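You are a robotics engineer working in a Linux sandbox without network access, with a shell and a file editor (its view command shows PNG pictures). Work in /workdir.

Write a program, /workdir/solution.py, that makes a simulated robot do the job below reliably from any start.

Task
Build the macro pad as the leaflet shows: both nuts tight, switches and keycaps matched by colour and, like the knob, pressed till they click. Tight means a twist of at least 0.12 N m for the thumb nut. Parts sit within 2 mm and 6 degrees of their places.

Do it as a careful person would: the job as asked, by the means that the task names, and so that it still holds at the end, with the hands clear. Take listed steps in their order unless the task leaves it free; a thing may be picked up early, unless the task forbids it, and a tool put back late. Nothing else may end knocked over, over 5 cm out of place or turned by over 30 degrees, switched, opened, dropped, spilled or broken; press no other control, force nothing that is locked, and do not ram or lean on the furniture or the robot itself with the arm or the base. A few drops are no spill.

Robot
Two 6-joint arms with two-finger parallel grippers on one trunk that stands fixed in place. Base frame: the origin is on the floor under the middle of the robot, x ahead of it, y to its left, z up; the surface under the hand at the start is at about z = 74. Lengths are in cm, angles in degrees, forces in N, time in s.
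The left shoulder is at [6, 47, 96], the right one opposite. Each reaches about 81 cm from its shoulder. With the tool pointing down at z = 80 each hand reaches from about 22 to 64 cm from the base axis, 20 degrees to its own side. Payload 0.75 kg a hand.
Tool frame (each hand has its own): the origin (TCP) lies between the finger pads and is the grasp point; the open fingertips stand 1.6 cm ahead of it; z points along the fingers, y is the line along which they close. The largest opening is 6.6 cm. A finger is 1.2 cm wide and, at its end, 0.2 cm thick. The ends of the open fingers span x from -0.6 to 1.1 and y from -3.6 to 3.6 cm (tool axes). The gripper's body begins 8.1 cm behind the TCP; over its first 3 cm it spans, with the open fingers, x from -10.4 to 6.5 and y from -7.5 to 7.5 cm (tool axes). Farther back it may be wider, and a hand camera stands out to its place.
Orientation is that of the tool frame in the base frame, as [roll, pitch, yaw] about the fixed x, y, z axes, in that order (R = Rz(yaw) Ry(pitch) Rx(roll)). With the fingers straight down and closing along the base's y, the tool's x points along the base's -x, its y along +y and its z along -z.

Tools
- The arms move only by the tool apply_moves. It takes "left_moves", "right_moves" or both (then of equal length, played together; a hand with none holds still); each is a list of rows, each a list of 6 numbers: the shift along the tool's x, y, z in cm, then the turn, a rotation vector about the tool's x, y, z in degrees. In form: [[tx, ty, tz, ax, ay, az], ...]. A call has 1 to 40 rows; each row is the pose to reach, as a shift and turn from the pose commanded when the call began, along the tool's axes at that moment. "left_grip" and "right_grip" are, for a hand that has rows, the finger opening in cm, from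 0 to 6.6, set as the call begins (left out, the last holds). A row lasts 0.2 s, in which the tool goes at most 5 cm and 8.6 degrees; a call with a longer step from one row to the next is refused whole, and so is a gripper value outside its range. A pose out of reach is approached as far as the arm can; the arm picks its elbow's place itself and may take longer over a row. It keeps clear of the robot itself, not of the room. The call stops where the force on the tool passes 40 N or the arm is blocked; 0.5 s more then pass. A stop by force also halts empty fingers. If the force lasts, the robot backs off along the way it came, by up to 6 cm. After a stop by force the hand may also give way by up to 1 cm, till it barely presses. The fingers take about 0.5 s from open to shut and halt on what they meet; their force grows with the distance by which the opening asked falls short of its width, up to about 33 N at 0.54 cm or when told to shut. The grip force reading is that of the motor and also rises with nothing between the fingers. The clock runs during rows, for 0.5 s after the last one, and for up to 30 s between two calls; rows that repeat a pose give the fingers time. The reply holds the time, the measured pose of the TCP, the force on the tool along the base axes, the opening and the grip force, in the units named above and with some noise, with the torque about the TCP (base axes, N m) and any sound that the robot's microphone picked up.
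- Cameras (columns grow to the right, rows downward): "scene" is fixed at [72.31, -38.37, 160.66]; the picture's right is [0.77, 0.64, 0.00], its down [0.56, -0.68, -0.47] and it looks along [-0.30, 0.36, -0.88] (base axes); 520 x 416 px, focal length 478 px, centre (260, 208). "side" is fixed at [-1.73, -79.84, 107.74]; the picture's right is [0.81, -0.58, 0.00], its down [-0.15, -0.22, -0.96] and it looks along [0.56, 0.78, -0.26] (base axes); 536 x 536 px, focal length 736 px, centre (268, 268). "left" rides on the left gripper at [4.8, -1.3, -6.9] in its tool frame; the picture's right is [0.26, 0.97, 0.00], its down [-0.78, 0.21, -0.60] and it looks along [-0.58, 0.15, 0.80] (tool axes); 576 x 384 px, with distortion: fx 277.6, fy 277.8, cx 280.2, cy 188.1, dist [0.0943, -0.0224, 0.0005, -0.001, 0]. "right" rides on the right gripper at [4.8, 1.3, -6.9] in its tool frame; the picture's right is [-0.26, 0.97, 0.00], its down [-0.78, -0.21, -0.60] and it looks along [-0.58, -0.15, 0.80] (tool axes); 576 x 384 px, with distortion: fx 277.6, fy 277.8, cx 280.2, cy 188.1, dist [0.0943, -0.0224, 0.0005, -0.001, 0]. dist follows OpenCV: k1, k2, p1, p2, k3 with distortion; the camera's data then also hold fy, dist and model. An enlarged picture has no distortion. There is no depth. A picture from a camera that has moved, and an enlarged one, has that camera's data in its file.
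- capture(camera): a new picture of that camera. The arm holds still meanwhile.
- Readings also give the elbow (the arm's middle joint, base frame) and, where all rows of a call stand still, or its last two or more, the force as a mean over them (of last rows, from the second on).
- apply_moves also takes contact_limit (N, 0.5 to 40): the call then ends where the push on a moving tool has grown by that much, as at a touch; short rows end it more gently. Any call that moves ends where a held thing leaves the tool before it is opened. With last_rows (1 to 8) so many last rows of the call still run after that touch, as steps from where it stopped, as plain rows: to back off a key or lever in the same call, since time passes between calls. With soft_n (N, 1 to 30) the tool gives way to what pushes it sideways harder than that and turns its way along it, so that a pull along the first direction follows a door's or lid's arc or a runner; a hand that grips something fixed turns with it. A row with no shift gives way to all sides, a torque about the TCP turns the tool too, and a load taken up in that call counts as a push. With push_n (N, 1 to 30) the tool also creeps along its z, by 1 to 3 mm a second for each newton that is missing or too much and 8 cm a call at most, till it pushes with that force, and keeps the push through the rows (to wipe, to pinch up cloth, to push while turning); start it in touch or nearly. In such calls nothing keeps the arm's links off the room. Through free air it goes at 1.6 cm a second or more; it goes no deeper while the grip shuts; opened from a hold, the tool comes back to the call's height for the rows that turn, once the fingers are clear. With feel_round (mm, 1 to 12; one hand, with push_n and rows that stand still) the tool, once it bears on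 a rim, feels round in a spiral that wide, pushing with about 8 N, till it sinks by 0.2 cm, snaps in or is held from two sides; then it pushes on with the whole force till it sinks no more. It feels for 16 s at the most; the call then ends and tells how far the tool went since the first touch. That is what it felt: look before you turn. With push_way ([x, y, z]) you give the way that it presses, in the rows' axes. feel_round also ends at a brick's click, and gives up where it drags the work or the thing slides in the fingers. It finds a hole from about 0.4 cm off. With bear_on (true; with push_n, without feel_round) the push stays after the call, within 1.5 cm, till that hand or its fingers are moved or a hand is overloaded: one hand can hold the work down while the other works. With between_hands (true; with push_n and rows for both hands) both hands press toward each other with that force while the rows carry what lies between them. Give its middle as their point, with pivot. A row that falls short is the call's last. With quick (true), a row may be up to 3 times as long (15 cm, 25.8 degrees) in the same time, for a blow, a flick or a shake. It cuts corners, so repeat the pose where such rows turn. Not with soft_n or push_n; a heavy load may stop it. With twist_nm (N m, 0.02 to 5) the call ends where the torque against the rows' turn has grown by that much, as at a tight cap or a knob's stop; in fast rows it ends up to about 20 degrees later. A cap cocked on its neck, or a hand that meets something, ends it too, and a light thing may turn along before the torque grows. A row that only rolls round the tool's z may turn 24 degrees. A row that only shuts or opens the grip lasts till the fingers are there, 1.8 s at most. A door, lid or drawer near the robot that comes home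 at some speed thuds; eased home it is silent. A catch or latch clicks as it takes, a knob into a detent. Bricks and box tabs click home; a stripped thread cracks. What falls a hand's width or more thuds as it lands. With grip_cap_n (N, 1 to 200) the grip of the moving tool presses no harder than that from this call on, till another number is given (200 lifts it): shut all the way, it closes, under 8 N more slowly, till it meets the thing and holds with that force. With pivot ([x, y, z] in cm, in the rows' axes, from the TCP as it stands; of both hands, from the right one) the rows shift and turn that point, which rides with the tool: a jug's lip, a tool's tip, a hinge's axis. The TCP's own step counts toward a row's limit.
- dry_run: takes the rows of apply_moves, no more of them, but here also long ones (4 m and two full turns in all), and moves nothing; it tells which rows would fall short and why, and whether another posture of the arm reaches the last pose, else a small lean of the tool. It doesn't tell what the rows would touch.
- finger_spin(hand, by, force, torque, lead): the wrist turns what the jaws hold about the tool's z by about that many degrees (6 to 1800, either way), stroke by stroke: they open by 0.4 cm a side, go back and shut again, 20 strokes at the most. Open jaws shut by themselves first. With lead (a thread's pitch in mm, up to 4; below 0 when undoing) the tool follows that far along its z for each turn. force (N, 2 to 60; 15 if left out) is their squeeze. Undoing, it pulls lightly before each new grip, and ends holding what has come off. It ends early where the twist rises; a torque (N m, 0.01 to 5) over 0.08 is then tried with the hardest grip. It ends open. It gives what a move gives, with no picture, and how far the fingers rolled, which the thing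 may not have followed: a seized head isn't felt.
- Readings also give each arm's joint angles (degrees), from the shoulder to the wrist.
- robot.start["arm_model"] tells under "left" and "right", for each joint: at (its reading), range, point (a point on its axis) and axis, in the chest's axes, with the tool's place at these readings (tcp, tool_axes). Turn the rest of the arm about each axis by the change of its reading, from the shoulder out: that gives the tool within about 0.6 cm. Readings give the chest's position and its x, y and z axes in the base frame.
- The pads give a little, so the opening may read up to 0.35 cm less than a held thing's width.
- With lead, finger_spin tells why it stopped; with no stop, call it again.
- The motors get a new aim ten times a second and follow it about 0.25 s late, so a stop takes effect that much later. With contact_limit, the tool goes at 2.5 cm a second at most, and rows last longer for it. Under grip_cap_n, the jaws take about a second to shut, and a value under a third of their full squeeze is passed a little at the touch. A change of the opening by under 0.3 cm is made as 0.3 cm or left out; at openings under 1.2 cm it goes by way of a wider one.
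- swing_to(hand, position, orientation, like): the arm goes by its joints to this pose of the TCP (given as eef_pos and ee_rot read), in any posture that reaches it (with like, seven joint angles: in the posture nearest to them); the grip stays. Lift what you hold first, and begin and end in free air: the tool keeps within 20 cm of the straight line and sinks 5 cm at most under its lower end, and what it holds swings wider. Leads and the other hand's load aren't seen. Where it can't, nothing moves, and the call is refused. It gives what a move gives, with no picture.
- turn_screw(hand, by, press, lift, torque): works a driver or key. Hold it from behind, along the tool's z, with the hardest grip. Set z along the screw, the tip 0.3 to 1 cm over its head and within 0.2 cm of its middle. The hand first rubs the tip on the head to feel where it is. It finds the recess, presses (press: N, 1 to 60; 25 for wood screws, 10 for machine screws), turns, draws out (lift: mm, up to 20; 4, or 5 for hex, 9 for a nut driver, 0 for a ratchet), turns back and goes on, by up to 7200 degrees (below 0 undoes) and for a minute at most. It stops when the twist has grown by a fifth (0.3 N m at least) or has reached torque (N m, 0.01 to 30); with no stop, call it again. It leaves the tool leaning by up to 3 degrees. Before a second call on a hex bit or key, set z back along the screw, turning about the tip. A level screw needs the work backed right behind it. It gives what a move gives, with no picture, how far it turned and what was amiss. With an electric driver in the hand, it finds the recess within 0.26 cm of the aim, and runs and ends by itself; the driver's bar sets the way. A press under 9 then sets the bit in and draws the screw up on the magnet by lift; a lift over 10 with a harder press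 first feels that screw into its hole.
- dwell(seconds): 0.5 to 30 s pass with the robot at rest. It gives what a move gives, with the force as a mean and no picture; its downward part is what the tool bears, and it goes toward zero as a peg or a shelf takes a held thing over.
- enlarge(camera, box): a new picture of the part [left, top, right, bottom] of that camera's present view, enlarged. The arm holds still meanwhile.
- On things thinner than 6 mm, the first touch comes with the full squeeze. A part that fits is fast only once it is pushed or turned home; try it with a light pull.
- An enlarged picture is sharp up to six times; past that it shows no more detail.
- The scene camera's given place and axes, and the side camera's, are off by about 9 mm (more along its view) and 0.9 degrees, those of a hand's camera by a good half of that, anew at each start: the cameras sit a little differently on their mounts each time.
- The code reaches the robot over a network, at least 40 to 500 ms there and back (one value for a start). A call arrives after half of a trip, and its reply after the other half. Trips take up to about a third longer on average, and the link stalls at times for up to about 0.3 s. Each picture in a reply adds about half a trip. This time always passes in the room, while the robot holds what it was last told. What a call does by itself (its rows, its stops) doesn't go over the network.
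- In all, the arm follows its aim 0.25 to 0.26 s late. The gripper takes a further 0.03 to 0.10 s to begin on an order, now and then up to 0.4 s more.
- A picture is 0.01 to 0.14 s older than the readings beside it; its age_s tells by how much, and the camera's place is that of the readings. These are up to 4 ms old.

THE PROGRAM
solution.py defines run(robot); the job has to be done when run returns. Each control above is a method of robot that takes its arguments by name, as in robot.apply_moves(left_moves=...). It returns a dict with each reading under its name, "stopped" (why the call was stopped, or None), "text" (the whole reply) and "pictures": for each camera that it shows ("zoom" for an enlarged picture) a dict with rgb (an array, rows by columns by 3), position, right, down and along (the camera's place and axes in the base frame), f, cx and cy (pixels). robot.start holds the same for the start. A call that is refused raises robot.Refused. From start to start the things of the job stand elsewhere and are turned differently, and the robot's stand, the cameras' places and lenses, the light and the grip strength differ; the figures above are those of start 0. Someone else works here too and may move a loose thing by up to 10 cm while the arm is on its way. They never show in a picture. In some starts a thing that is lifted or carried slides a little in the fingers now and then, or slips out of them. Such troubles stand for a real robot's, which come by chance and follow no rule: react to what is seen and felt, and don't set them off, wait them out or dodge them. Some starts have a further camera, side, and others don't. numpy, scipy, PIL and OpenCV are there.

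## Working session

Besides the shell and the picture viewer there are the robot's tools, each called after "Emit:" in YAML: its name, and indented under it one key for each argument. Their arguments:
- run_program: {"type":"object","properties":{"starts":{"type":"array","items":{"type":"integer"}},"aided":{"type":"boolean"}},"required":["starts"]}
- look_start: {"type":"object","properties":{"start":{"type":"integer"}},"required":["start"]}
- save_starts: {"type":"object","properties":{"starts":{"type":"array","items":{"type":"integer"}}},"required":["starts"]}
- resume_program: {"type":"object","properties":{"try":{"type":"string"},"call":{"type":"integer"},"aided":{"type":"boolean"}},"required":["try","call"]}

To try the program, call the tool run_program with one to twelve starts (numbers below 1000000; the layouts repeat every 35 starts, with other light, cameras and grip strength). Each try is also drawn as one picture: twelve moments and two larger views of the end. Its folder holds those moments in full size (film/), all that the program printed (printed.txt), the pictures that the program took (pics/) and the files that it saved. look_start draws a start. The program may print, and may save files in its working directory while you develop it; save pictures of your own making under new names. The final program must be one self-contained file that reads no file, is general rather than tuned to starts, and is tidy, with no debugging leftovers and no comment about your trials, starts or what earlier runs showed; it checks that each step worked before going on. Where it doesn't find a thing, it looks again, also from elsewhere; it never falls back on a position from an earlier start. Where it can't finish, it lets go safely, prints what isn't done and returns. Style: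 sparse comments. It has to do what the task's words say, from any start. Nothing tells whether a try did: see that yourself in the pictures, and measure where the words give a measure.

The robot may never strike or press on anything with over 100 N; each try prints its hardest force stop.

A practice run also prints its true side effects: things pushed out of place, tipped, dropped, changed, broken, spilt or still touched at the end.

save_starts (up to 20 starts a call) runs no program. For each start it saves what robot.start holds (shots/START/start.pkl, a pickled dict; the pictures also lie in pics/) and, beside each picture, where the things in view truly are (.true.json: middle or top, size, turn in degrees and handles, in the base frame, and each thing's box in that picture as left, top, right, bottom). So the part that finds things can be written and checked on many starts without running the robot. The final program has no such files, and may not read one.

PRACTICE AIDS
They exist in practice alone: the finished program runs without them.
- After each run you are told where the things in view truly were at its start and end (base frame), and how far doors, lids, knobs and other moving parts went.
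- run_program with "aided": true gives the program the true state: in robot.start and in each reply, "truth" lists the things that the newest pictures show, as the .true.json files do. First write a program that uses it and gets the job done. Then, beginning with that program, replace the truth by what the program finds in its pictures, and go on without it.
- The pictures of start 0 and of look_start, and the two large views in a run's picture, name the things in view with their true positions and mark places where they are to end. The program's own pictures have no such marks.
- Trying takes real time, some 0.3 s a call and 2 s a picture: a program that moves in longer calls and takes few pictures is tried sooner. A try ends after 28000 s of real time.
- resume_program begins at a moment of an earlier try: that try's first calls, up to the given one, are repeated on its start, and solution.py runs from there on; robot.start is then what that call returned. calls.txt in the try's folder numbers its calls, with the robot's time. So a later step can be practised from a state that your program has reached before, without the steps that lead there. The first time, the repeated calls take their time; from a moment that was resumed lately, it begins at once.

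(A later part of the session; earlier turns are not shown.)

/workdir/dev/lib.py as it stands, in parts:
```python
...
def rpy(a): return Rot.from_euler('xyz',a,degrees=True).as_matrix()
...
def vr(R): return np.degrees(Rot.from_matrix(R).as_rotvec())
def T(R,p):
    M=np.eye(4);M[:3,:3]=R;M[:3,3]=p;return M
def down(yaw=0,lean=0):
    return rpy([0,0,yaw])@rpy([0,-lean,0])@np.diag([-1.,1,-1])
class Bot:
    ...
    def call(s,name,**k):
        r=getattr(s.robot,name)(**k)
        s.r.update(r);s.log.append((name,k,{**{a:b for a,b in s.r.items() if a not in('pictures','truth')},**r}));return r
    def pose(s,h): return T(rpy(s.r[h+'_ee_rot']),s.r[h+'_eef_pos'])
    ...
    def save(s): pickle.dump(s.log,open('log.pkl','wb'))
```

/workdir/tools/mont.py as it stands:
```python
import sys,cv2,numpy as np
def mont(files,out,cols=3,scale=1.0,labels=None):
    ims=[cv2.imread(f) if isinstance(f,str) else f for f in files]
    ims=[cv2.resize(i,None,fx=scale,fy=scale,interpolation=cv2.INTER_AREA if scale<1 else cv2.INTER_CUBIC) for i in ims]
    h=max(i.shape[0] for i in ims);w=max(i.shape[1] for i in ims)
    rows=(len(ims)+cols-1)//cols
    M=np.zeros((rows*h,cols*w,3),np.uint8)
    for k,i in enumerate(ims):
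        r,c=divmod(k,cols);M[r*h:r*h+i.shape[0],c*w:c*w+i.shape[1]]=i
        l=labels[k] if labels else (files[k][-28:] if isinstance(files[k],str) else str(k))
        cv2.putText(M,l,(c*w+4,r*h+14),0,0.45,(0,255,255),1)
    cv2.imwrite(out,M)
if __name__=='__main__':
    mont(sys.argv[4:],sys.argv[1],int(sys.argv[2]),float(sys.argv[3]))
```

Emit:
run_program:
  starts: [2]

```text
start 2: the program ran to its end; ended at 91 s after 101 calls; force stops 0; side effects: none; picture: runs/005_start2/film.png
truly, at the start (base frame, cm): macro pad case middle [51.9, 11.2, 75.6], turned -91.0 degrees; circuit board middle [30.7, 8.7, 75.3], turned 61.0 degrees; switch plate middle [54.0, 28.3, 75.5], turned -92.0 degrees; thumb nut middle [41.6, 16.7, 74.5], turned 96.0 degrees; thumb nut middle [42.9, 9.4, 74.5], turned -58.0 degrees; pad switch middle [40.1, 2.7, 74.8], turned -173.0 degrees; pad switch middle [36.2, -4.4, 74.8], turned 39.0 degrees; pad switch middle [30.8, -1.3, 74.8], turned -119.0 degrees; pad switch middle [28.6, -10.7, 74.8], turned -52.0 degrees; pad switch middle [44.2, 5.3, 74.8], turned 153.0 degrees; pad switch middle [44.1, 1.0, 74.8], turned -111.0 degrees; pad switch middle [41.9, -8.3, 74.8], turned -87.0 degrees; pad keycap middle [43.6, -3.0, 74.6], turned -89.0 degrees; pad keycap middle [45.8, -10.6, 74.6], turned -177.0 degrees; pad keycap middle [42.9, -14.1, 74.6], turned -78.0 degrees; pad keycap middle [38.2, -8.9, 74.6], turned -98.0 degrees
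truly, at the end (base frame, cm): macro pad case middle [51.9, 11.2, 75.6], turned -91.0 degrees; circuit board middle [30.7, 8.7, 75.3], turned 61.0 degrees; switch plate middle [54.0, 28.3, 75.5], turned -92.0 degrees; thumb nut middle [41.6, 16.7, 74.5], turned 96.0 degrees; thumb nut middle [42.9, 9.4, 74.5], turned -58.0 degrees; pad switch middle [40.1, 2.7, 74.8], turned -173.0 degrees; pad switch middle [36.2, -4.4, 74.8], turned 39.0 degrees; pad switch middle [30.8, -1.3, 74.8], turned -119.0 degrees; pad switch middle [28.6, -10.7, 74.8], turned -52.0 degrees; pad switch middle [44.2, 5.3, 74.8], turned 153.0 degrees; pad switch middle [44.1, 1.0, 74.8], turned -111.0 degrees; pad switch middle [41.9, -8.3, 74.8], turned -87.0 degrees; pad keycap middle [43.6, -3.0, 74.6], turned -89.0 degrees; pad keycap middle [45.8, -10.6, 74.6], turned -177.0 degrees; pad keycap middle [42.9, -14.1, 74.6], turned -78.0 degrees; pad keycap middle [38.2, -8.9, 74.6], turned -98.0 degrees
None
ax4 -1 74.7 [30.02, 2.46, 82.25] [178.2, -0.9, -179.8] [4.1, -5.5, -2.0] [61.7, 40.7, 0.0, 74.2, -0.1, 67.1, 61.8] None
ax4 -1 75.6 [30.07, 2.48, 82.25] [178.1, -0.1, -179.6] [2.4, -5.2, -2.2] [61.9, 40.6, 0.0, 74.5, -0.8, 66.7, 62.5] None
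ax4 -1 76.5 [30.1, 2.55, 82.21] [178.0, 0.7, -180.0] [3.2, -7.2, -1.7] [62.2, 40.4, 0.0, 75.0, -1.7, 66.2, 62.9] None
ax4 -1 77.5 [30.06, 2.5, 82.2] [178.1, 1.8, 180.0] [3.6, -5.9, -1.2] [62.6, 40.0, 0.0, 75.7, -2.7, 65.2, 63.7] None
ax4 1 78.3 [29.75, 2.65, 82.19] [177.8, 1.1, -179.7] [-0.5, -1.6, -2.2] [62.6, 39.9, 0.0, 75.9, -2.1, 65.7, 63.7] None
ax4 1 79.2 [29.49, 2.6, 82.21] [178.0, 0.3, 179.8] [-1.4, 1.2, -1.6] [62.6, 39.9, 0.0, 75.9, -1.3, 65.9, 62.9] None
ax4 1 80.0 [29.41, 2.5, 82.59] [178.0, -0.7, 179.7] [-0.4, 1.8, -0.7] [62.3, 39.9, 0.0, 75.1, -0.3, 67.1, 62.1] None
ax5 1 80.9 [29.5, 2.41, 82.58] [178.5, -0.8, 179.2] [1.1, -1.5, -0.9] [62.2, 39.9, 0.0, 75.1, 0.0, 66.7, 61.3] None
ax5 1 81.9 [29.5, 2.52, 82.61] [178.2, -0.9, 177.8] [-0.7, 1.1, -0.6] [62.2, 39.8, 0.0, 75.1, -0.1, 67.1, 60.0] None
ax5 1 82.8 [29.5, 2.47, 82.61] [178.5, -0.9, 177.1] [0.9, -2.1, 0.0] [62.2, 39.8, 0.0, 75.1, 0.1, 66.9, 59.2] None
ax5 -1 83.6 [29.56, 2.49, 82.59] [178.4, -0.7, 177.7] [0.7, -0.8, -0.4] [62.2, 39.8, 0.0, 75.1, -0.1, 66.8, 59.9] None
ax5 -1 84.5 [29.45, 2.53, 82.61] [178.2, -1.0, 178.1] [-0.9, 1.8, -0.5] [62.2, 39.8, 0.0, 75.1, 0.0, 67.1, 60.2] None
ax5 -1 85.3 [29.48, 2.53, 82.62] [178.2, -0.9, 179.6] [-1.4, 1.9, -0.1] [62.2, 39.8, 0.0, 75.1, 0.0, 67.1, 61.7] None
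ax5 -1 86.2 [29.56, 2.43, 82.63] [178.5, -0.8, -179.8] [1.2, -1.2, 0.1] [62.1, 39.8, 0.0, 75.1, 0.0, 66.8, 62.2] None
ax5 -1 87.1 [29.53, 2.56, 82.66] [178.1, -0.8, -178.6] [-1.5, 1.2, -0.7] [62.1, 39.8, 0.0, 75.0, -0.1, 67.3, 63.5] None
ax5 -1 87.9 [29.53, 2.38, 82.66] [178.6, -0.8, -177.7] [0.6, -0.7, -0.2] [62.1, 39.8, 0.0, 75.0, 0.2, 66.8, 64.4] None
ax5 1 88.8 [29.55, 2.5, 82.68] [178.3, -0.8, -177.9] [-0.8, 1.6, -0.2] [62.1, 39.8, 0.0, 75.0, 0.0, 67.1, 64.2] None
ax5 1 89.7 [29.6, 2.34, 82.68] [178.7, -0.7, -179.0] [0.3, -1.7, -1.0] [62.1, 39.8, 0.0, 75.0, 0.1, 66.6, 63.0] None
ax5 1 90.5 [29.63, 2.39, 82.68] [178.6, -0.6, -179.9] [-0.1, -1.6, -0.4] [62.1, 39.8, 0.0, 75.0, -0.1, 66.7, 62.2] None
taken
left hand would fall short: row 1 (row 1: joint 2 at its end (1 is at the shoulder); short by 3.9 cm and 0.0 degrees; no clear posture reaches the last pose from here; it does with the tool turned by [-21.0, -21.0, 0.0] degrees about the base axes)
```

```bash
cd /workdir; grep -E '^(swing|dwell|ax[012])' runs/005_start2/printed.txt | cut -c1-130 | sed 's/None//; s/, 0.0,/,/; s/,//g'
```

```text
swing 4.1 [29.56 2.65 83.13] [178.4 -0.8 179.7] [-3.0 6.3 0.3] [62.1 39.1 75.5 0.0 67.2 61.7] 
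dwell 6.8 [29.59 2.54 83.11] [178.5 -0.7 179.7] [-2.2 5.2 0.9] [62.1 39.2 75.2 0.0 67.2 61.7] 
ax0 1 7.6 [29.6 2.53 83.12] [178.6 -0.7 179.8] [-2.8 4.2 0.6] [62.1 39.2 75.2 0.0 67.2 61.8] 
ax0 1 8.5 [29.62 2.49 83.12] [178.6 -0.6 180.0] [-1.0 2.3 1.5] [62.1 39.2 75.2 0.0 67.1 62.0] 
ax0 1 9.3 [29.62 2.49 83.12] [178.7 -0.6 180.0] [-1.6 2.3 1.0] [62.1 39.2 75.2 0.0 67.1 62.0] 
ax0 1 10.2 [29.64 2.47 83.09] [178.7 -0.6 -179.9] [-0.1 1.4 0.1] [62.1 39.3 75.2 0.0 67.0 62.1] 
ax0 1 11.1 [29.65 2.44 83.09] [178.8 -0.5 -179.9] [1.6 -0.5 -0.2] [62.1 39.3 75.2 0.0 66.9 62.1] 
ax0 -1 12.0 [29.64 2.44 83.08] [178.8 -0.5 -179.9] [-0.2 1.0 0.5] [62.1 39.3 75.2 0.0 66.9 62.1] 
ax0 -1 12.8 [29.63 2.44 83.07] [178.8 -0.6 -179.9] [-0.8 1.5 0.1] [62.1 39.3 75.2 0.0 66.9 62.1] 
ax0 -1 13.7 [29.63 2.44 83.07] [178.8 -0.6 -179.9] [-1.3 2.3 1.9] [62.1 39.3 75.2 0.0 66.9 62.1] 
ax0 -1 14.6 [29.62 2.47 83.06] [178.7 -0.6 -179.9] [-2.2 4.7 0.3] [62.1 39.3 75.2 0.0 67.0 62.1] 
ax0 -1 15.5 [29.62 2.47 83.0] [178.6 -0.6 -179.9] [-3.1 5.6 -0.1] [62.1 39.4 75.1 0.0 67.0 62.1] 
ax0 -1 16.4 [29.62 2.49 82.96] [178.6 -0.7 -179.9] [-2.7 4.9 0.9] [62.1 39.5 75.1 -0.1 67.0 62.1] 
ax0 -1 17.2 [29.69 2.43 83.0] [178.6 -0.6 -179.9] [-3.6 5.9 0.0] [62.1 39.5 74.8 -0.1 67.2 62.1] 
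ax0 -1 18.1 [29.7 2.35 83.07] [178.6 -0.6 -180.0] [-3.0 5.1 1.2] [62.1 39.6 74.6 -0.1 67.4 62.0] 
ax0 -1 18.9 [29.77 2.36 83.07] [178.6 -0.6 179.9] [-2.4 4.7 0.6] [62.0 39.6 74.5 -0.1 67.4 61.9] 
ax0 -1 19.8 [29.95 2.39 83.03] [178.6 -0.6 179.9] [-3.4 6.5 1.2] [61.8 39.8 74.3 -0.1 67.4 61.7] 
ax0 1 20.6 [29.97 2.4 83.04] [178.6 -0.7 180.0] [-3.3 6.3 0.4] [61.8 39.8 74.2 -0.1 67.5 61.7] 
ax0 1 21.5 [30.0 2.37 83.05] [178.7 -0.6 180.0] [-1.9 2.6 1.0] [61.8 39.8 74.2 -0.1 67.4 61.7] 
ax0 1 22.4 [30.03 2.31 83.05] [178.9 -0.5 -180.0] [1.1 -2.5 1.3] [61.8 39.8 74.2 -0.1 67.2 61.7] 
ax0 1 23.2 [30.03 2.31 83.04] [178.9 -0.5 -180.0] [1.6 -1.8 -0.2] [61.8 39.8 74.2 -0.1 67.2 61.7] 
ax0 1 24.1 [30.02 2.32 83.02] [178.9 -0.5 -180.0] [0.8 -2.0 1.0] [61.8 39.8 74.3 -0.1 67.2 61.7] 
ax1 1 25.0 [30.01 2.33 83.02] [178.8 -0.5 -180.0] [0.9 -1.5 0.7] [61.8 39.8 74.3 -0.1 67.2 61.7] 
ax1 1 25.8 [29.96 2.43 82.88] [178.7 -0.6 -180.0] [2.0 -3.6 0.0] [61.8 39.8 74.6 -0.1 67.1 61.7] 
ax1 1 26.7 [29.82 2.66 82.6] [178.3 -0.8 -180.0] [2.1 -5.4 -1.1] [61.8 39.8 75.2 -0.1 66.9 61.7] 
ax1 1 27.6 [29.81 2.67 82.59] [178.3 -0.8 -180.0] [2.0 -4.2 -1.2] [61.8 39.8 75.2 -0.1 66.8 61.7] 
ax1 1 28.4 [29.74 2.86 82.31] [178.2 -0.9 -180.0] [3.6 -4.9 -1.9] [61.8 39.8 75.8 -0.1 66.5 61.7] 
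ax1 -1 29.3 [29.72 2.9 82.31] [178.1 -0.9 -180.0] [1.2 -2.3 -1.2] [61.8 39.8 75.8 -0.1 66.5 61.7] 
ax1 -1 30.1 [29.7 2.91 82.35] [178.0 -1.0 -180.0] [0.5 -0.5 -1.1] [61.8 39.7 75.8 -0.1 66.7 61.7] 
ax1 -1 31.0 [29.71 2.9 82.36] [178.0 -1.0 -180.0] [-0.4 1.9 -0.3] [61.8 39.7 75.8 -0.1 66.7 61.7] 
ax1 -1 31.9 [29.72 2.88 82.48] [178.0 -0.9 -180.0] [-2.7 3.4 -1.0] [61.8 39.7 75.6 -0.1 66.9 61.7] 
ax1 -1 32.8 [29.76 2.81 82.56] [178.1 -0.9 180.0] [-0.9 4.4 -0.1] [61.8 39.7 75.4 -0.1 67.0 61.8] 
ax1 -1 33.6 [29.83 2.64 82.75] [178.3 -0.8 -179.9] [-2.3 4.1 -0.7] [61.8 39.7 75.0 -0.1 67.2 61.9] 
ax1 -1 34.5 [29.87 2.52 82.87] [178.5 -0.7 -179.8] [-2.4 4.9 0.1] [61.8 39.7 74.7 -0.1 67.3 62.0] 
ax1 -1 35.3 [29.93 2.37 83.05] [178.6 -0.6 -179.8] [-3.0 5.7 0.7] [61.8 39.8 74.2 -0.1 67.5 62.0] 
ax1 -1 36.2 [29.96 2.3 83.11] [178.6 -0.6 -179.8] [-2.9 6.5 -0.8] [61.8 39.9 73.9 -0.1 67.7 62.0] 
ax1 -1 37.1 [30.0 2.21 83.04] [178.6 -0.6 -179.8] [-2.8 6.1 1.0] [61.9 40.1 73.6 -0.1 67.8 62.0] 
ax1 1 37.9 [30.0 2.19 83.03] [178.6 -0.6 -179.8] [-1.9 3.7 -0.4] [61.9 40.2 73.6 -0.1 67.8 62.0] 
ax1 1 38.8 [30.02 2.13 83.04] [178.8 -0.5 -179.8] [-0.3 1.5 -0.3] [61.9 40.2 73.6 -0.1 67.6 62.0] 
ax1 1 39.7 [30.03 2.11 83.03] [178.8 -0.5 -179.8] [0.3 -1.4 0.6] [61.9 40.2 73.6 -0.1 67.5 62.0] 
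ax1 1 40.5 [29.97 2.23 82.85] [178.7 -0.6 -179.8] [2.3 -3.7 0.4] [61.9 40.2 73.9 -0.1 67.4 62.0] 
ax1 1 41.4 [29.85 2.42 82.61] [178.4 -0.7 -179.8] [2.3 -5.0 -0.1] [61.9 40.2 74.5 -0.1 67.1 62.0] 
ax2 1 42.3 [29.85 2.44 82.58] [178.5 -0.7 -179.8] [3.4 -3.7 0.3] [61.9 40.2 74.6 -0.1 67.0 62.0] 
ax2 1 43.1 [29.85 2.42 82.53] [178.5 -0.7 -179.9] [2.9 -4.3 0.5] [61.9 40.1 74.7 -0.1 66.8 62.0] 
ax2 1 44.0 [29.85 2.41 82.52] [178.6 -0.6 -179.9] [2.4 -3.0 0.0] [61.9 40.1 74.7 -0.1 66.7 62.0] 
ax2 1 44.9 [29.84 2.41 82.52] [178.6 -0.6 -179.9] [1.0 -0.3 0.7] [61.9 40.1 74.7 -0.1 66.7 62.0] 
ax2 1 45.8 [29.86 2.38 82.52] [178.7 -0.6 -179.9] [0.4 -0.4 0.4] [61.9 40.1 74.7 -0.1 66.6 62.0] 
ax2 -1 46.6 [29.85 2.38 82.51] [178.6 -0.6 -179.9] [0.0 1.1 0.0] [61.9 40.1 74.7 -0.1 66.6 62.0] 
ax2 -1 47.5 [29.83 2.42 82.51] [178.5 -0.7 -179.9] [-0.2 1.1 -0.2] [61.9 40.1 74.7 -0.1 66.7 62.0] 
ax2 -1 48.3 [29.82 2.44 82.52] [178.5 -0.7 -179.9] [0.8 -1.0 -0.7] [61.9 40.1 74.7 -0.1 66.8 62.0] 
ax2 -1 49.2 [29.8 2.47 82.52] [178.4 -0.7 -179.9] [1.2 -1.1 -0.1] [61.9 40.1 74.7 -0.1 66.9 62.0] 
ax2 -1 50.1 [29.78 2.54 82.51] [178.2 -0.8 -179.9] [0.0 -0.3 -1.3] [61.9 40.1 74.7 -0.1 67.1 62.0] 
ax2 -1 50.9 [29.75 2.59 82.53] [178.0 -0.9 -179.9] [0.5 1.2 -2.4] [61.9 40.1 74.7 -0.1 67.3 62.0] 
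ax2 -1 51.8 [29.75 2.62 82.54] [178.0 -0.9 -179.9] [1.0 -0.7 -1.1] [61.9 40.1 74.7 -0.1 67.4 62.0] 
ax2 -1 52.7 [29.76 2.61 82.56] [178.0 -0.9 -179.9] [-0.9 -1.0 -1.4] [61.9 40.1 74.7 -0.1 67.4 62.0] 
ax2 -1 53.6 [29.75 2.61 82.57] [178.0 -0.9 -179.9] [1.9 -3.6 -1.1] [61.9 40.1 74.7 -0.1 67.4 62.0] 
ax2 -1 54.4 [29.73 2.65 82.58] [177.9 -1.0 -179.9] [1.8 -3.9 -1.4] [61.9 40.1 74.7 -0.1 67.5 62.0] 
ax2 1 55.3 [29.74 2.64 82.6] [178.0 -1.0 -179.9] [2.7 -5.0 -1.7] [61.9 40.1 74.7 -0.1 67.5 62.0] 
ax2 1 56.1 [29.74 2.64 82.61] [178.0 -0.9 -179.9] [1.9 -1.6 -0.7] [61.9 40.0 74.7 -0.1 67.5 62.0] 
ax2 1 57.0 [29.75 2.61 82.62] [178.0 -0.9 -179.9] [0.8 -2.3 -1.8] [61.9 40.0 74.7 -0.1 67.4 62.0] 
ax2 1 57.9 [29.75 2.57 82.66] [178.1 -0.9 -179.9] [0.5 -0.9 -0.6] [61.9 40.0 74.7 -0.1 67.4 62.0] 
ax2 1 58.8 [29.79 2.51 82.64] [178.3 -0.8 -179.9] [1.6 -3.1 -0.3] [61.9 40.0 74.7 -0.1 67.2 62.0] 
```

```bash
cd /workdir; cat >> dev/lib.py <<'E'
CAMP={'left':np.array([4.8,-1.3,-6.9]),'right':np.array([4.8,1.3,-6.9])}
def eul(R): return [float(x) for x in Rot.from_matrix(R).as_euler('xyz',degrees=True)]
def campose(p): 
    R=np.stack([p['right'],p['down'],p['along']],1);u,_,v=np.linalg.svd(R);return T(u@v,p['position'])
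class Bot2(Bot):
    def __init__(s,robot):
        super().__init__(robot)
        s.X={h:np.linalg.inv(s.pose(h))@campose(robot.start['pictures'][h]) for h in('left','right')}
        s.K={h:robot.start['pictures'][h] for h in('left','right')}
    def swing(s,h,p,R):
        try: return s.call('swing_to',hand=h,position=[float(x) for x in p],orientation=eul(R))
        except s.robot.Refused as e: print('refused',np.round(p,1),e)
    def zoom(s,h,P,width):
        c=(np.linalg.inv(s.pose(h)@s.X[h])@np.r_[P,1])[:3];K=s.K[h]
        u=K['cx']+K['f']*c[0]/c[2];v=K['cy']+K['f']*c[1]/c[2]
        w=min(576,max(96,K['f']*width/c[2]));hh=w*2/3
        l=np.clip(u-w/2,0,576-w);t=np.clip(v-hh/2,0,384-hh)
        return s.call('enlarge',camera=h,box=[int(l),int(t),int(l+w),int(t+hh)])
E
cat > solution.py <<'E'
import sys; sys.path.insert(0,'/workdir/dev')
from lib import *
def run(robot):
    b=Bot2(robot)
    print(b.X)
    b.swing('right',[30,-35,100],down(0))
    def views(h,P,wid,locs):
        for yaw,lean,loc in locs:
            R=down(yaw,lean)
            if b.swing(h,np.array(P)-R@np.array(loc),R): b.zoom(h,P,wid)
    h='left'
    views(h,[54,28.3,75.5],20,[(0,0,(-1,0,14)),(-40,0,(-2,0,15)),(-90,0,(-1,0,20)),(0,20,(-2,0,14)),(40,0,(-2,0,15))])
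    views(h,[51.9,11.2,75.5],22,[(0,0,(-3,0,16)),(-40,0,(-3,0,16)),(-90,0,(-3,0,21)),(0,25,(-2,0,15)),(20,10,(-3,0,16)),(-60,25,(-2,0,15))])
    views(h,[30.7,8.7,74.5],16,[(-30,0,(-1,0,12)),(-75,0,(-1,0,13)),(-120,0,(-1,0,15)),(20,0,(-1,0,13)),(150,0,(-1,0,12)),(-30,30,(-1,0,12))])
    views(h,[41.6,16.7,74.5],6,[(0,0,(0,0,5)),(-60,30,(0,0,5))])
    b.swing(h,[35,35,100],down(0))
    h='right'
    views(h,[28.6,-10.7,74.8],6,[(0,0,(0,0,5)),(50,0,(1,0,5)),(90,0,(0,0,5)),(38,35,(0,0,5)),(83,35,(0,0,5))])
    views(h,[42.9,-14.1,74.6],6,[(0,0,(0,0,5)),(50,0,(1,0,5)),(90,0,(0,0,5)),(12,35,(0,0,5)),(57,35,(0,0,5))])
    for p in ([30,-20,98],[38,-12,98],[38,-28,98]):
        b.swing(h,p,down(0)); b.call('enlarge',camera=h,box=[0,0,576,384])
    b.save()
E
```

```text
(no output)
```

Emit:
run_program:
  starts: [2]

```text
start 2: the program ran to its end; ended at 73 s after 65 calls; force stops 0; side effects: none; picture: runs/006_start2/film.png
truly, at the start (base frame, cm): macro pad case middle [51.9, 11.2, 75.6], turned -91.0 degrees; circuit board middle [30.7, 8.7, 75.3], turned 61.0 degrees; switch plate middle [54.0, 28.3, 75.5], turned -92.0 degrees; thumb nut middle [41.6, 16.7, 74.5], turned 96.0 degrees; thumb nut middle [42.9, 9.4, 74.5], turned -58.0 degrees; pad switch middle [40.1, 2.7, 74.8], turned -173.0 degrees; pad switch middle [36.2, -4.4, 74.8], turned 39.0 degrees; pad switch middle [30.8, -1.3, 74.8], turned -119.0 degrees; pad switch middle [28.6, -10.7, 74.8], turned -52.0 degrees; pad switch middle [44.2, 5.3, 74.8], turned 153.0 degrees; pad switch middle [44.1, 1.0, 74.8], turned -111.0 degrees; pad switch middle [41.9, -8.3, 74.8], turned -87.0 degrees; pad keycap middle [43.6, -3.0, 74.6], turned -89.0 degrees; pad keycap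 middle [45.8, -10.6, 74.6], turned -177.0 degrees; pad keycap middle [42.9, -14.1, 74.6], turned -78.0 degrees; pad keycap middle [38.2, -8.9, 74.6], turned -98.0 degrees
truly, at the end (base frame, cm): macro pad case middle [51.9, 11.2, 75.6], turned -91.0 degrees; circuit board middle [30.7, 8.7, 75.3], turned 61.0 degrees; switch plate middle [54.0, 28.3, 75.5], turned -92.0 degrees; thumb nut middle [41.6, 16.7, 74.5], turned 96.0 degrees; thumb nut middle [42.9, 9.4, 74.5], turned -58.0 degrees; pad switch middle [40.1, 2.7, 74.8], turned -173.0 degrees; pad switch middle [36.2, -4.4, 74.8], turned 39.0 degrees; pad switch middle [30.8, -1.3, 74.8], turned -119.0 degrees; pad switch middle [28.6, -10.7, 74.8], turned -52.0 degrees; pad switch middle [44.2, 5.3, 74.8], turned 153.0 degrees; pad switch middle [44.1, 1.0, 74.8], turned -111.0 degrees; pad switch middle [41.9, -8.3, 74.8], turned -87.0 degrees; pad keycap middle [43.6, -3.0, 74.6], turned -89.0 degrees; pad keycap middle [45.8, -10.6, 74.6], turned -177.0 degrees; pad keycap middle [42.9, -14.1, 74.6], turned -78.0 degrees; pad keycap middle [38.2, -8.9, 74.6], turned -98.0 degrees
{'left': array([[ 2.54584100e-01, -7.75301745e-01, -5.78008771e-01,
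         4.74181224e+00],
       [ 9.67050637e-01,  2.04125402e-01,  1.52137720e-01,
        -1.41083039e+00],
       [ 3.36330714e-05, -5.97695595e-01,  8.01723128e-01,
        -6.96131986e+00],
       [ 0.00000000e+00,  0.00000000e+00,  0.00000000e+00,
         1.00000000e+00]]), 'right': array([[-2.57235308e-01, -7.74799643e-01, -5.77508017e-01,
         4.75025658e+00],
       [ 9.66348648e-01, -2.05915613e-01, -1.54172144e-01,
         1.30515154e+00],
       [ 5.34604884e-04, -5.97732611e-01,  8.01695354e-01,
        -6.84004692e+00],
       [ 0.00000000e+00,  0.00000000e+00,  0.00000000e+00,
         1.00000000e+00]])}
refused [ 26.3 -12.5  78.9] it found no way there; nothing moved
```

```bash
cd /workdir; d=$(ls -d runs/*_start2 | tail -1); ls $d/pics/*.png | wc -l; python3 tools/mont.py view/m1.png 3 1 $(ls $d/pics/*zoom*.png | head -18 | sed -n '1p;2p;4p;6p;7p;9p;11p;12p;13p;15p;16p;17p')
```

```text
35
```

View /workdir/view/m1.png

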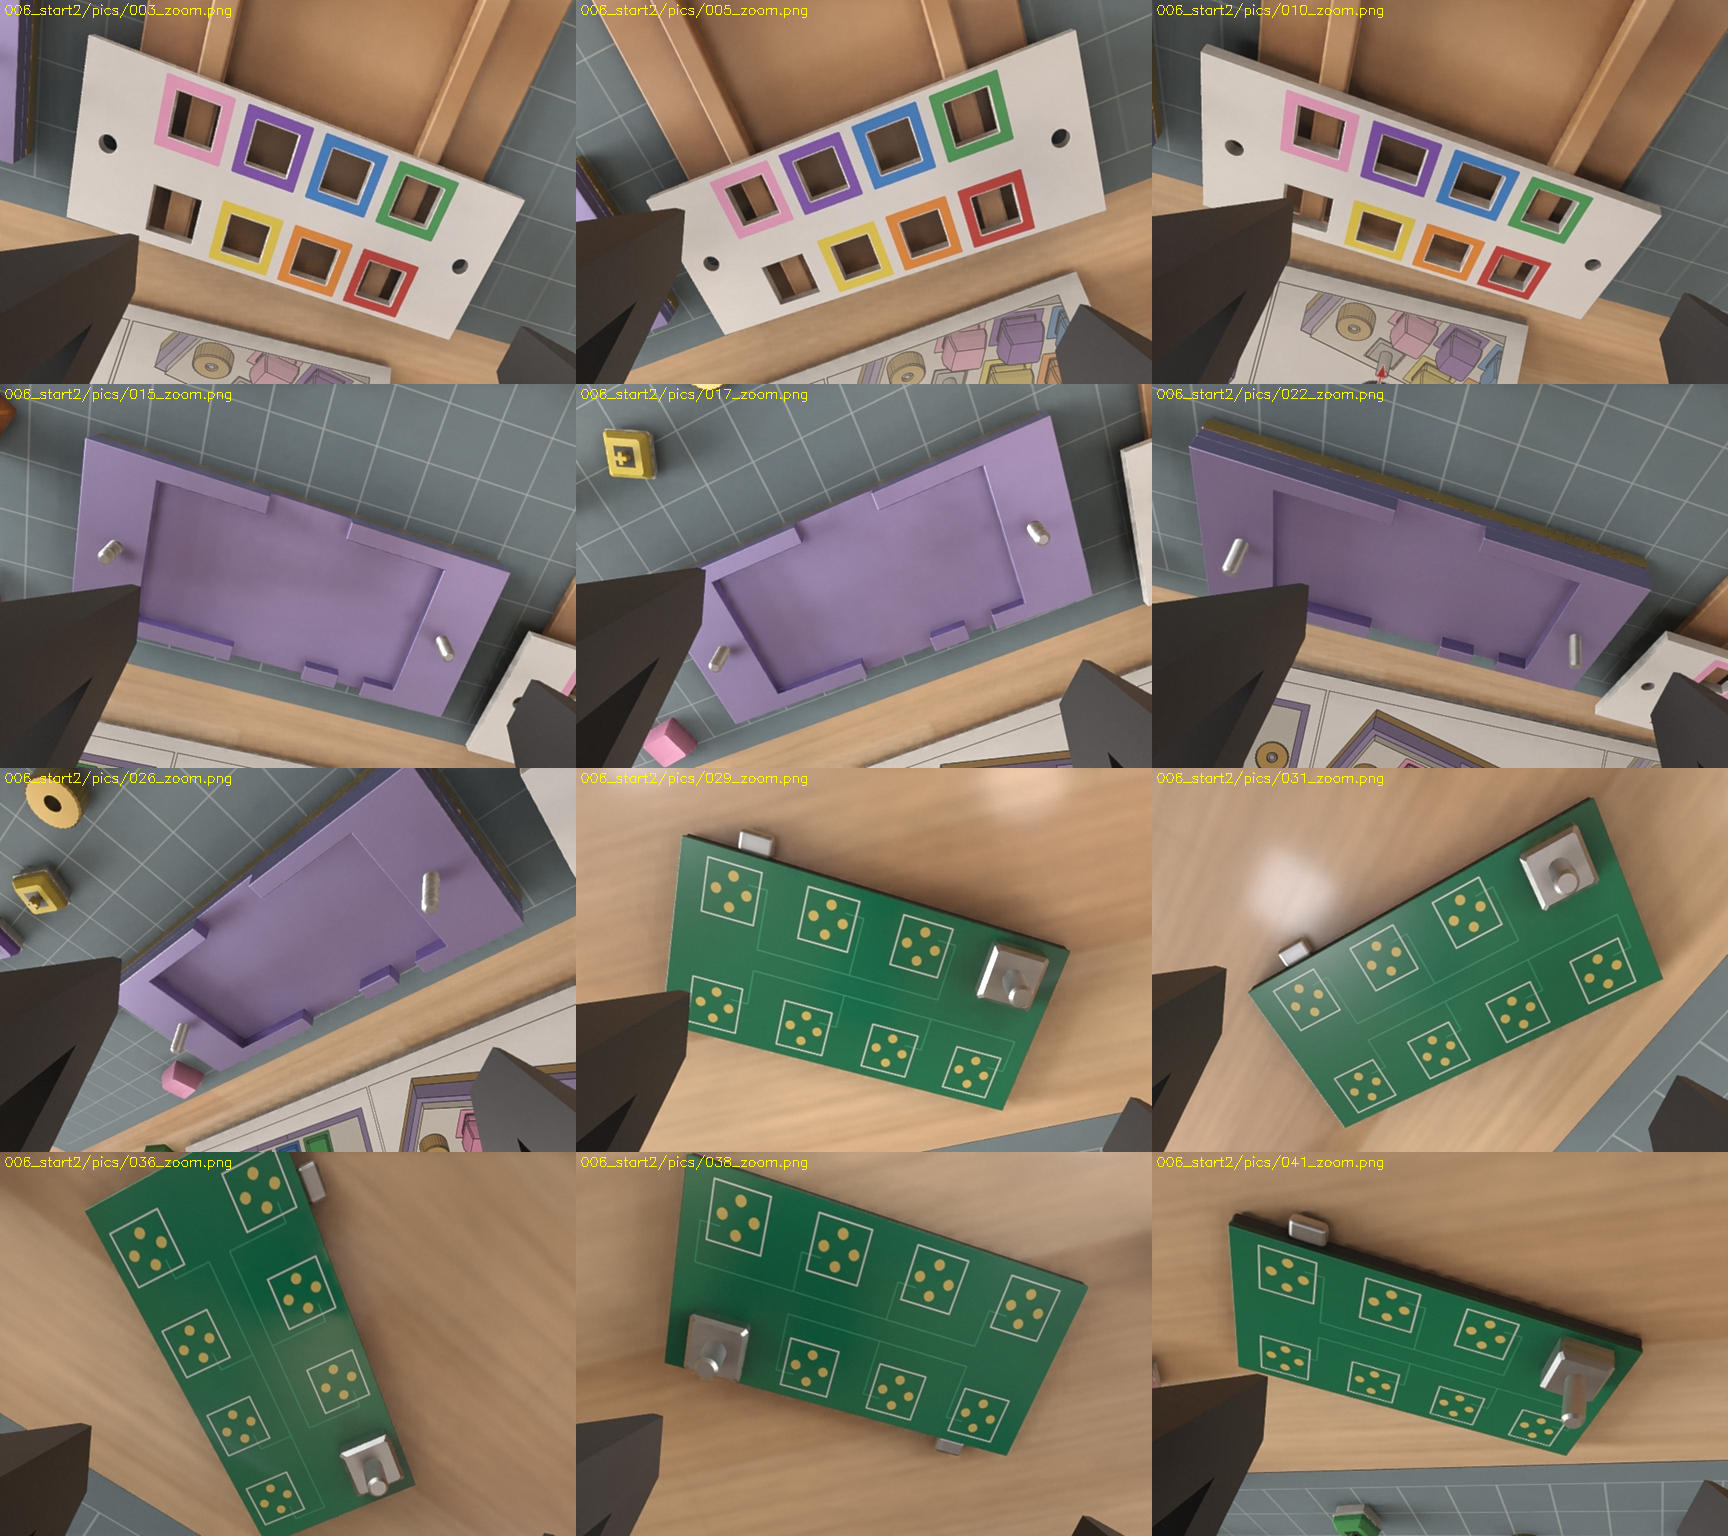

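```bash
cd /workdir; d=runs/006_start2; python3 tools/mont.py view/m1.png 3 1 $(ls $d/pics/*zoom*.png | sed -n '18p;19p;20p;22p;23p;24p;26p;27p;30p')
```

```text
(no output)
```

View /workdir/view/m1.png

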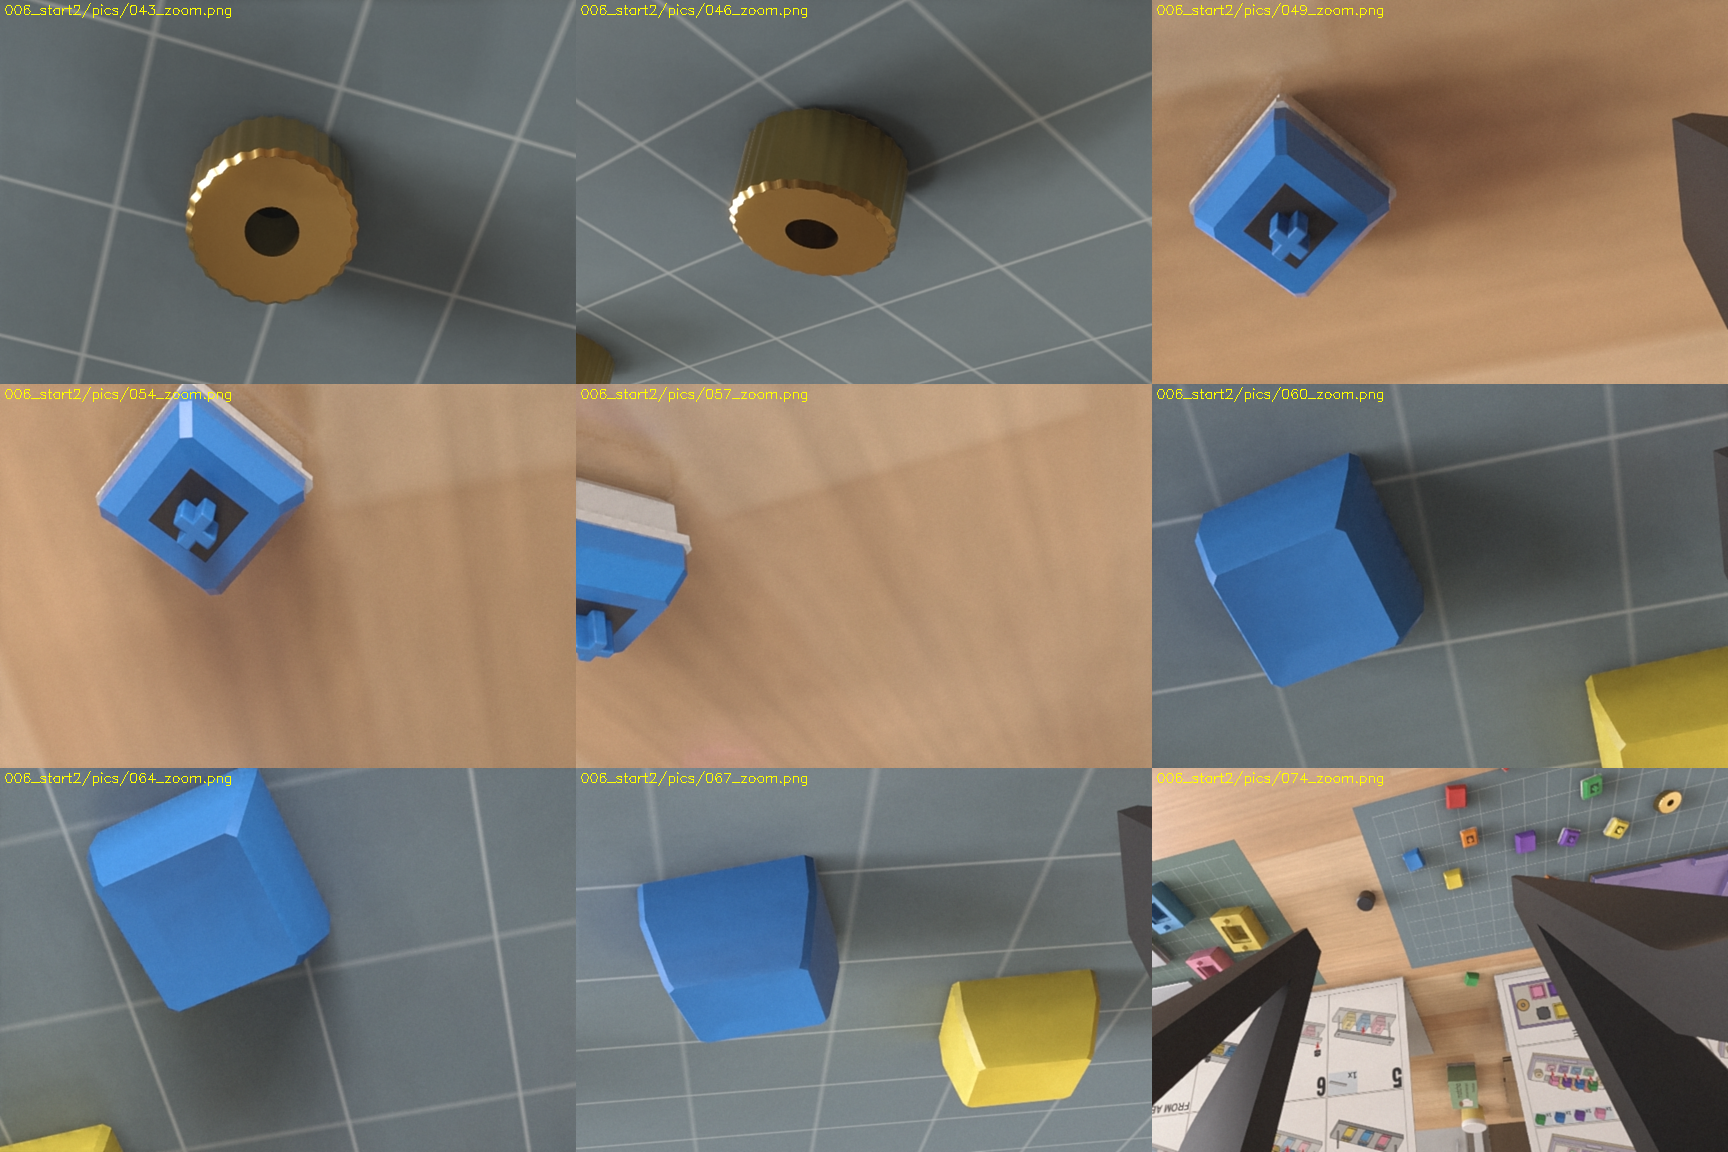

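```bash
cd /workdir; cat > dev/kin.py <<'E'
import numpy as np
from lib import *
def Rx(a): c,s=np.cos(a),np.sin(a);return np.array([[1,0,0],[0,c,-s],[0,s,c]])
def Ry(a): c,s=np.cos(a),np.sin(a);return np.array([[c,0,s],[0,1,0],[-s,0,c]])
def Rz(a): c,s=np.cos(a),np.sin(a);return np.array([[c,-s,0],[s,c,0],[0,0,1]])
def fk(h,q,L=(5.955,30,30,20.0),base=(6,47,96)):
    s=1 if h=='right' else -1
    q=np.radians(q)
    p=np.array([base[0],-s*base[1],base[2]],float)
    R=Rz(s*q[0])@Ry(q[1]);p=p+R@[L[0],0,L[1]]
    R=R@Ry(q[2]);p=p+R@[0,0,L[2]]
    R=R@Rz(s*q[3])@Ry(q[4])@Rz(s*q[5]);p=p+R@[0,0,L[3]]
    return T(R,p)
def q6(r,h): q=r[h+'_joint angles'];return np.array(q[:2]+q[3:],float)
def rpose(r,h): return T(rpy(r[h+'_ee_rot']),r[h+'_eef_pos'])
E
cat > tools/t1.py <<'E'
import sys; sys.path.insert(0,'/workdir/dev')
from kin import *
np.set_printoptions(precision=2,suppress=True,linewidth=200)
log=pickle.load(open('/workdir/runs/006_start2/log.pkl','rb'))
for n,k,r in log:
    if n=='swing_to': 
        h=k['hand'];M=rpose(r,h);F=fk(h,q6(r,h))
        C=T(rpy(k['orientation']),k['position'])
        print(h[0],q6(r,h),'| fk-read',F[:3,3]-M[:3,3],vr(F[:3,:3]@M[:3,:3].T),'| read-cmd',M[:3,3]-C[:3,3],vr(M[:3,:3]@C[:3,:3].T))
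    if n=='enlarge':
        h=k['camera'];X=np.linalg.inv(rpose(r,h))@campose(r['pictures']['zoom'])
        if 0:print('     X',X[:3,3],vr(X[:3,:3]))
print(log[3][2]['text'],log[3][0])
r0=pickle.load(open('/workdir/runs/006_start2/log.pkl','rb'))
import glob
for i in range(6):
    s=pickle.load(open(f'/workdir/shots/{i}/start.pkl','rb'))
    for h in('left','right'):
        X=np.linalg.inv(rpose(s,h))@campose(s['pictures'][h]);print(i,h,X[:3,3],vr(X[:3,:3]),s['pictures'][h]['f'],s['pictures'][h]['cx'],s['pictures'][h]['cy'],s['pictures'][h]['rgb'].shape,s['pictures'][h]['dist'])
E
python3 tools/t1.py | sed 's/  */ /g'
```

```text
r [ 26.8 -15. 118.4 0.1 77.5 26.8] | fk-read [ 0.01 -0.02 -0. ] [-0.02 0.05 0.08] | read-cmd [-0.05 0.16 -0.43] [-0.3 0.8 -0.1]
l [21.5 34.4 72.7 -0.2 74.6 22. ] | fk-read [-0.01 0.04 0.01] [ 0.01 0. -0.05] | read-cmd [-0.5 0.42 -0.93] [0.79 1.5 0.49]
l [ 20.8 33.3 74.3 -0.1 74.4 -19. ] | fk-read [ 0.02 0.07 -0.01] [ 0.04 -0.01 0.06] | read-cmd [-0.35 -0.15 -1.74] [0.76 1.84 0.11]
l [ 20.6 33.2 63.2 -0.2 84.9 -69.3] | fk-read [0.04 0. 0.05] [-0.05 -0.05 -0.03] | read-cmd [-0.49 -0.1 -1.05] [0.7 1.2 0.11]
l [ 28. 18. 106.7 -14.1 40.5 37.5] | fk-read [-0. 0.01 -0.04] [-0. 0.06 -0.1 ] | read-cmd [-0.17 0.39 -1.33] [0.85 1.9 0.19]
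l [23.6 33.6 72.2 -0.2 75.4 62.9] | fk-read [-0.02 -0.04 -0. ] [-0.08 0.03 -0.05] | read-cmd [-0.6 0.07 -0.97] [ 0.73 1. -0.7 ]
l [39.9 47.2 46. 0.2 88.4 40. ] | fk-read [ 0.02 -0. 0.02] [-0.12 0.05 0.02] | read-cmd [-0.42 0.18 -1.17] [1. 1.3 0.09]
l [38.1 47. 48.5 0. 87. -1.8] | fk-read [-0.02 -0. -0.05] [ 0.08 0.06 -0.1 ] | read-cmd [-0.31 -0.06 -2.2 ] [1.46 1.91 0.2 ]
l [ 35.9 51.7 28.1 -0.2 101.9 -54.1] | fk-read [-0.02 0. 0. ] [ 0.06 -0.04 -0.08] | read-cmd [-0.34 -0.08 -1.26] [1.1 1.3 0.11]
l [ 50.4 30.1 88.1 -24.7 50.4 64.2] | fk-read [-0.02 -0.02 -0.01] [-0.01 0.02 0.03] | read-cmd [-0.1 0.43 -1.81] [1.65 1.69 0.14]
l [46.5 41.3 58.8 -9.4 77.3 67.3] | fk-read [ 0.02 -0.03 0.02] [-0.07 -0. -0.08] | read-cmd [-0.52 0.26 -1.13] [ 1.13 0.93 -0.86]
l [ 30.1 25.1 96.4 18.6 40.4 -42.4] | fk-read [ 0.01 -0.01 -0.04] [ 0.13 -0.05 -0.07] | read-cmd [-0.42 -0.04 -1.68] [ 1.36 1.84 -0.31]
l [57.5 25.8 93.6 0.2 62. 27.1] | fk-read [ 0. 0. -0.05] [-0. 0.03 0. ] | read-cmd [-0.21 0.6 -0.75] [ 1.09 0.87 -0.31]
l [ 57.1 25.8 93.3 0.1 63.4 -18. ] | fk-read [-0.04 -0.04 -0.04] [ 0.03 0.07 -0.07] | read-cmd [-0.66 0.61 -1.61] [2.01 1.37 0.02]
l [ 56.4 25.4 90.3 -0.2 67.1 -63.4] | fk-read [-0.03 0.03 -0.05] [ 0.11 -0.04 -0.11] | read-cmd [-0.6 0.53 -1.89] [2.32 1.43 0.23]
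l [58. 26. 90.1 0. 64.4 78. ] | fk-read [ 0.02 -0. 0.01] [-0.01 -0. 0. ] | read-cmd [ 0.21 0.25 -0.35] [ 0.44 0.26 -0. ]
l [ 57. 28.9 88.4 -0.1 64. -152.9] | fk-read [-0.01 -0.01 -0.01] [-0.07 -0.06 -0.04] | read-cmd [-0.53 0.32 -0.86] [1.21 0.69 0.09]
l [ 70.9 12.8 127.3 131.3 -25.8 -97.4] | fk-read [-0.03 -0.05 -0.04] [0.02 0.05 0.02] | read-cmd [ 0.17 0.36 -0.93] [ 1.26 0.43 -0.01]
l [40.8 36.1 90.8 0. 54.4 40.2] | fk-read [-0.01 -0.02 0.01] [-0.06 -0.01 0.01] | read-cmd [-0.75 0.25 -0.79] [ 0.91 1. -0.61]
l [ 33.8 26.5 120. 59.5 15.3 -81.9] | fk-read [-0.02 0.01 -0.04] [ 0.03 0.05 -0.04] | read-cmd [-0.56 0.04 -1.18] [ 0.73 1.53 -0.34]
l [ 22.8 -6.1 110.9 0.3 77.4 22. ] | fk-read [ 0. -0.02 -0.02] [-0.04 0.05 -0.12] | read-cmd [-0.49 -0.08 -1.17] [ 0.61 2.1 -0.61]
r [ 58. 29.6 102.1 0. 49.6 57.9] | fk-read [-0.01 0.06 0.01] [ 0.1 -0.01 -0.01] | read-cmd [-0.36 -0.79 -0.62] [-1.2 0.7 0.11]
r [58. 31.1 99.4 -0.1 50.8 8.6] | fk-read [0. 0. 0.] [0.04 0.01 0.06] | read-cmd [-0.46 -0.66 -0.67] [-1.19 0.61 -0.6 ]
r [ 58. 31.2 100.9 0.1 49.8 -31.9] | fk-read [ 0.01 -0. -0.06] [-0.07 -0.03 0.15] | read-cmd [-0.25 -0.47 -1.27] [-1.5 1.1 -0.31]
r [ 47.1 22.6 130.9 -85.2 -19.4 54. ] | fk-read [ 0.02 -0.02 -0.04] [-0.09 -0.05 -0.09] | read-cmd [-0.35 -0.11 -0.93] [-1.13 0.64 0.14]
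r [42.1 40.3 82.6 -0.2 58.4 41.9] | fk-read [-0.02 0. -0.02] [ 0.01 0.06 -0. ] | read-cmd [-0.72 -0.31 -0.84] [-1. 0.8 0.31]
r [42. 42.1 79.1 0. 60.3 -7.6] | fk-read [-0.02 0. 0. ] [ 0.01 -0.01 0. ] | read-cmd [-0.61 -0.44 -0.87] [-1.02 1.12 -0.4 ]
r [ 42. 42. 81.4 0.1 58.9 -47.8] | fk-read [-0.05 -0.04 -0.08] [-0.08 0.06 -0.03] | read-cmd [-0.65 -0.22 -1.71] [-1.4 1.7 -0.22]
r [ 52.2 31.1 114.1 110.2 -23.1 -76.5] | fk-read [ 0.01 0.02 -0.03] [-0.04 0.07 -0.09] | read-cmd [-0.09 -0.49 -1.34] [-0.92 1.13 -0.35]
r [ 35.9 28.9 118.7 85.7 12.1 -103.3] | fk-read [-0.03 0.04 -0. ] [0.01 0.05 0.11] | read-cmd [-0.5 -0.17 -1.32] [-0.94 1.3 0.09]
r [ 48.2 3.5 103.9 0.1 74.8 48.3] | fk-read [-0.04 0.01 -0.06] [-0.08 0.13 0.05] | read-cmd [-0.23 -0.42 -1.32] [-1.5 1.4 -0.18]
r [47.9 24.1 73.4 0. 83.8 47.9] | fk-read [-0.02 -0.02 -0.03] [ 0.04 0.07 -0.01] | read-cmd [-0.49 -0.13 -0.93] [-1. 0.8 0.01]
r [ 31. 5.5 100.3 0. 75.4 31.1] | fk-read [0.01 0.05 0.02] [ 0.08 0.03 -0.01] | read-cmd [-0.08 0.14 -0.89] [-0.7 1. -0.09]
2.12 times; it has an f, cx and cy of its own enlarge
0 left [ 4.66 -1.2 -6.96] [-31.15 -23.94 72.54] 277.6 280.2 188.1 (384, 576, 3) [ 0.09 -0.02 0. -0. 0. ]
0 right [ 4.8 1.26 -6.83] [-25.62 -33.24 100.9 ] 277.6 280.2 188.1 (384, 576, 3) [ 0.09 -0.02 0. -0. 0. ]
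1 left [ 4.83 -1.34 -6.97] [-31.1 -23.94 72.45] 277.6 280.2 188.1 (384, 576, 3) [ 0.09 -0.02 0. -0. 0. ]
1 right [ 4.75 1.3 -6.83] [-25.64 -33.35 100.83] 277.6 280.2 188.1 (384, 576, 3) [ 0.09 -0.02 0. -0. 0. ]
2 left [ 4.74 -1.41 -6.96] [-31.2 -24.05 72.5 ] 277.6 280.2 188.1 (384, 576, 3) [ 0.09 -0.02 0. -0. 0. ]
2 right [ 4.75 1.31 -6.84] [-25.69 -33.48 100.84] 277.6 280.2 188.1 (384, 576, 3) [ 0.09 -0.02 0. -0. 0. ]
3 left [ 4.74 -1.18 -6.95] [-31.25 -23.93 72.41] 277.6 280.2 188.1 (384, 576, 3) [ 0.09 -0.02 0. -0. 0. ]
3 right [ 4.78 1.26 -6.82] [-25.8 -33.39 100.79] 277.6 280.2 188.1 (384, 576, 3) [ 0.09 -0.02 0. -0. 0. ]
4 left [ 4.67 -1.34 -6.97] [-31.15 -23.99 72.45] 277.6 280.2 188.1 (384, 576, 3) [ 0.09 -0.02 0. -0. 0. ]
4 right [ 4.82 1.3 -6.81] [-25.66 -33.46 100.83] 277.6 280.2 188.1 (384, 576, 3) [ 0.09 -0.02 0. -0. 0. ]
5 left [ 4.66 -1.16 -6.97] [-31.17 -23.98 72.39] 277.6 280.2 188.1 (384, 576, 3) [ 0.09 -0.02 0. -0. 0. ]
5 right [ 4.57 1.2 -6.5 ] [-25.67 -33.39 100.76] 277.6 280.2 188.1 (384, 576, 3) [ 0.09 -0.02 0. -0. 0. ]
```

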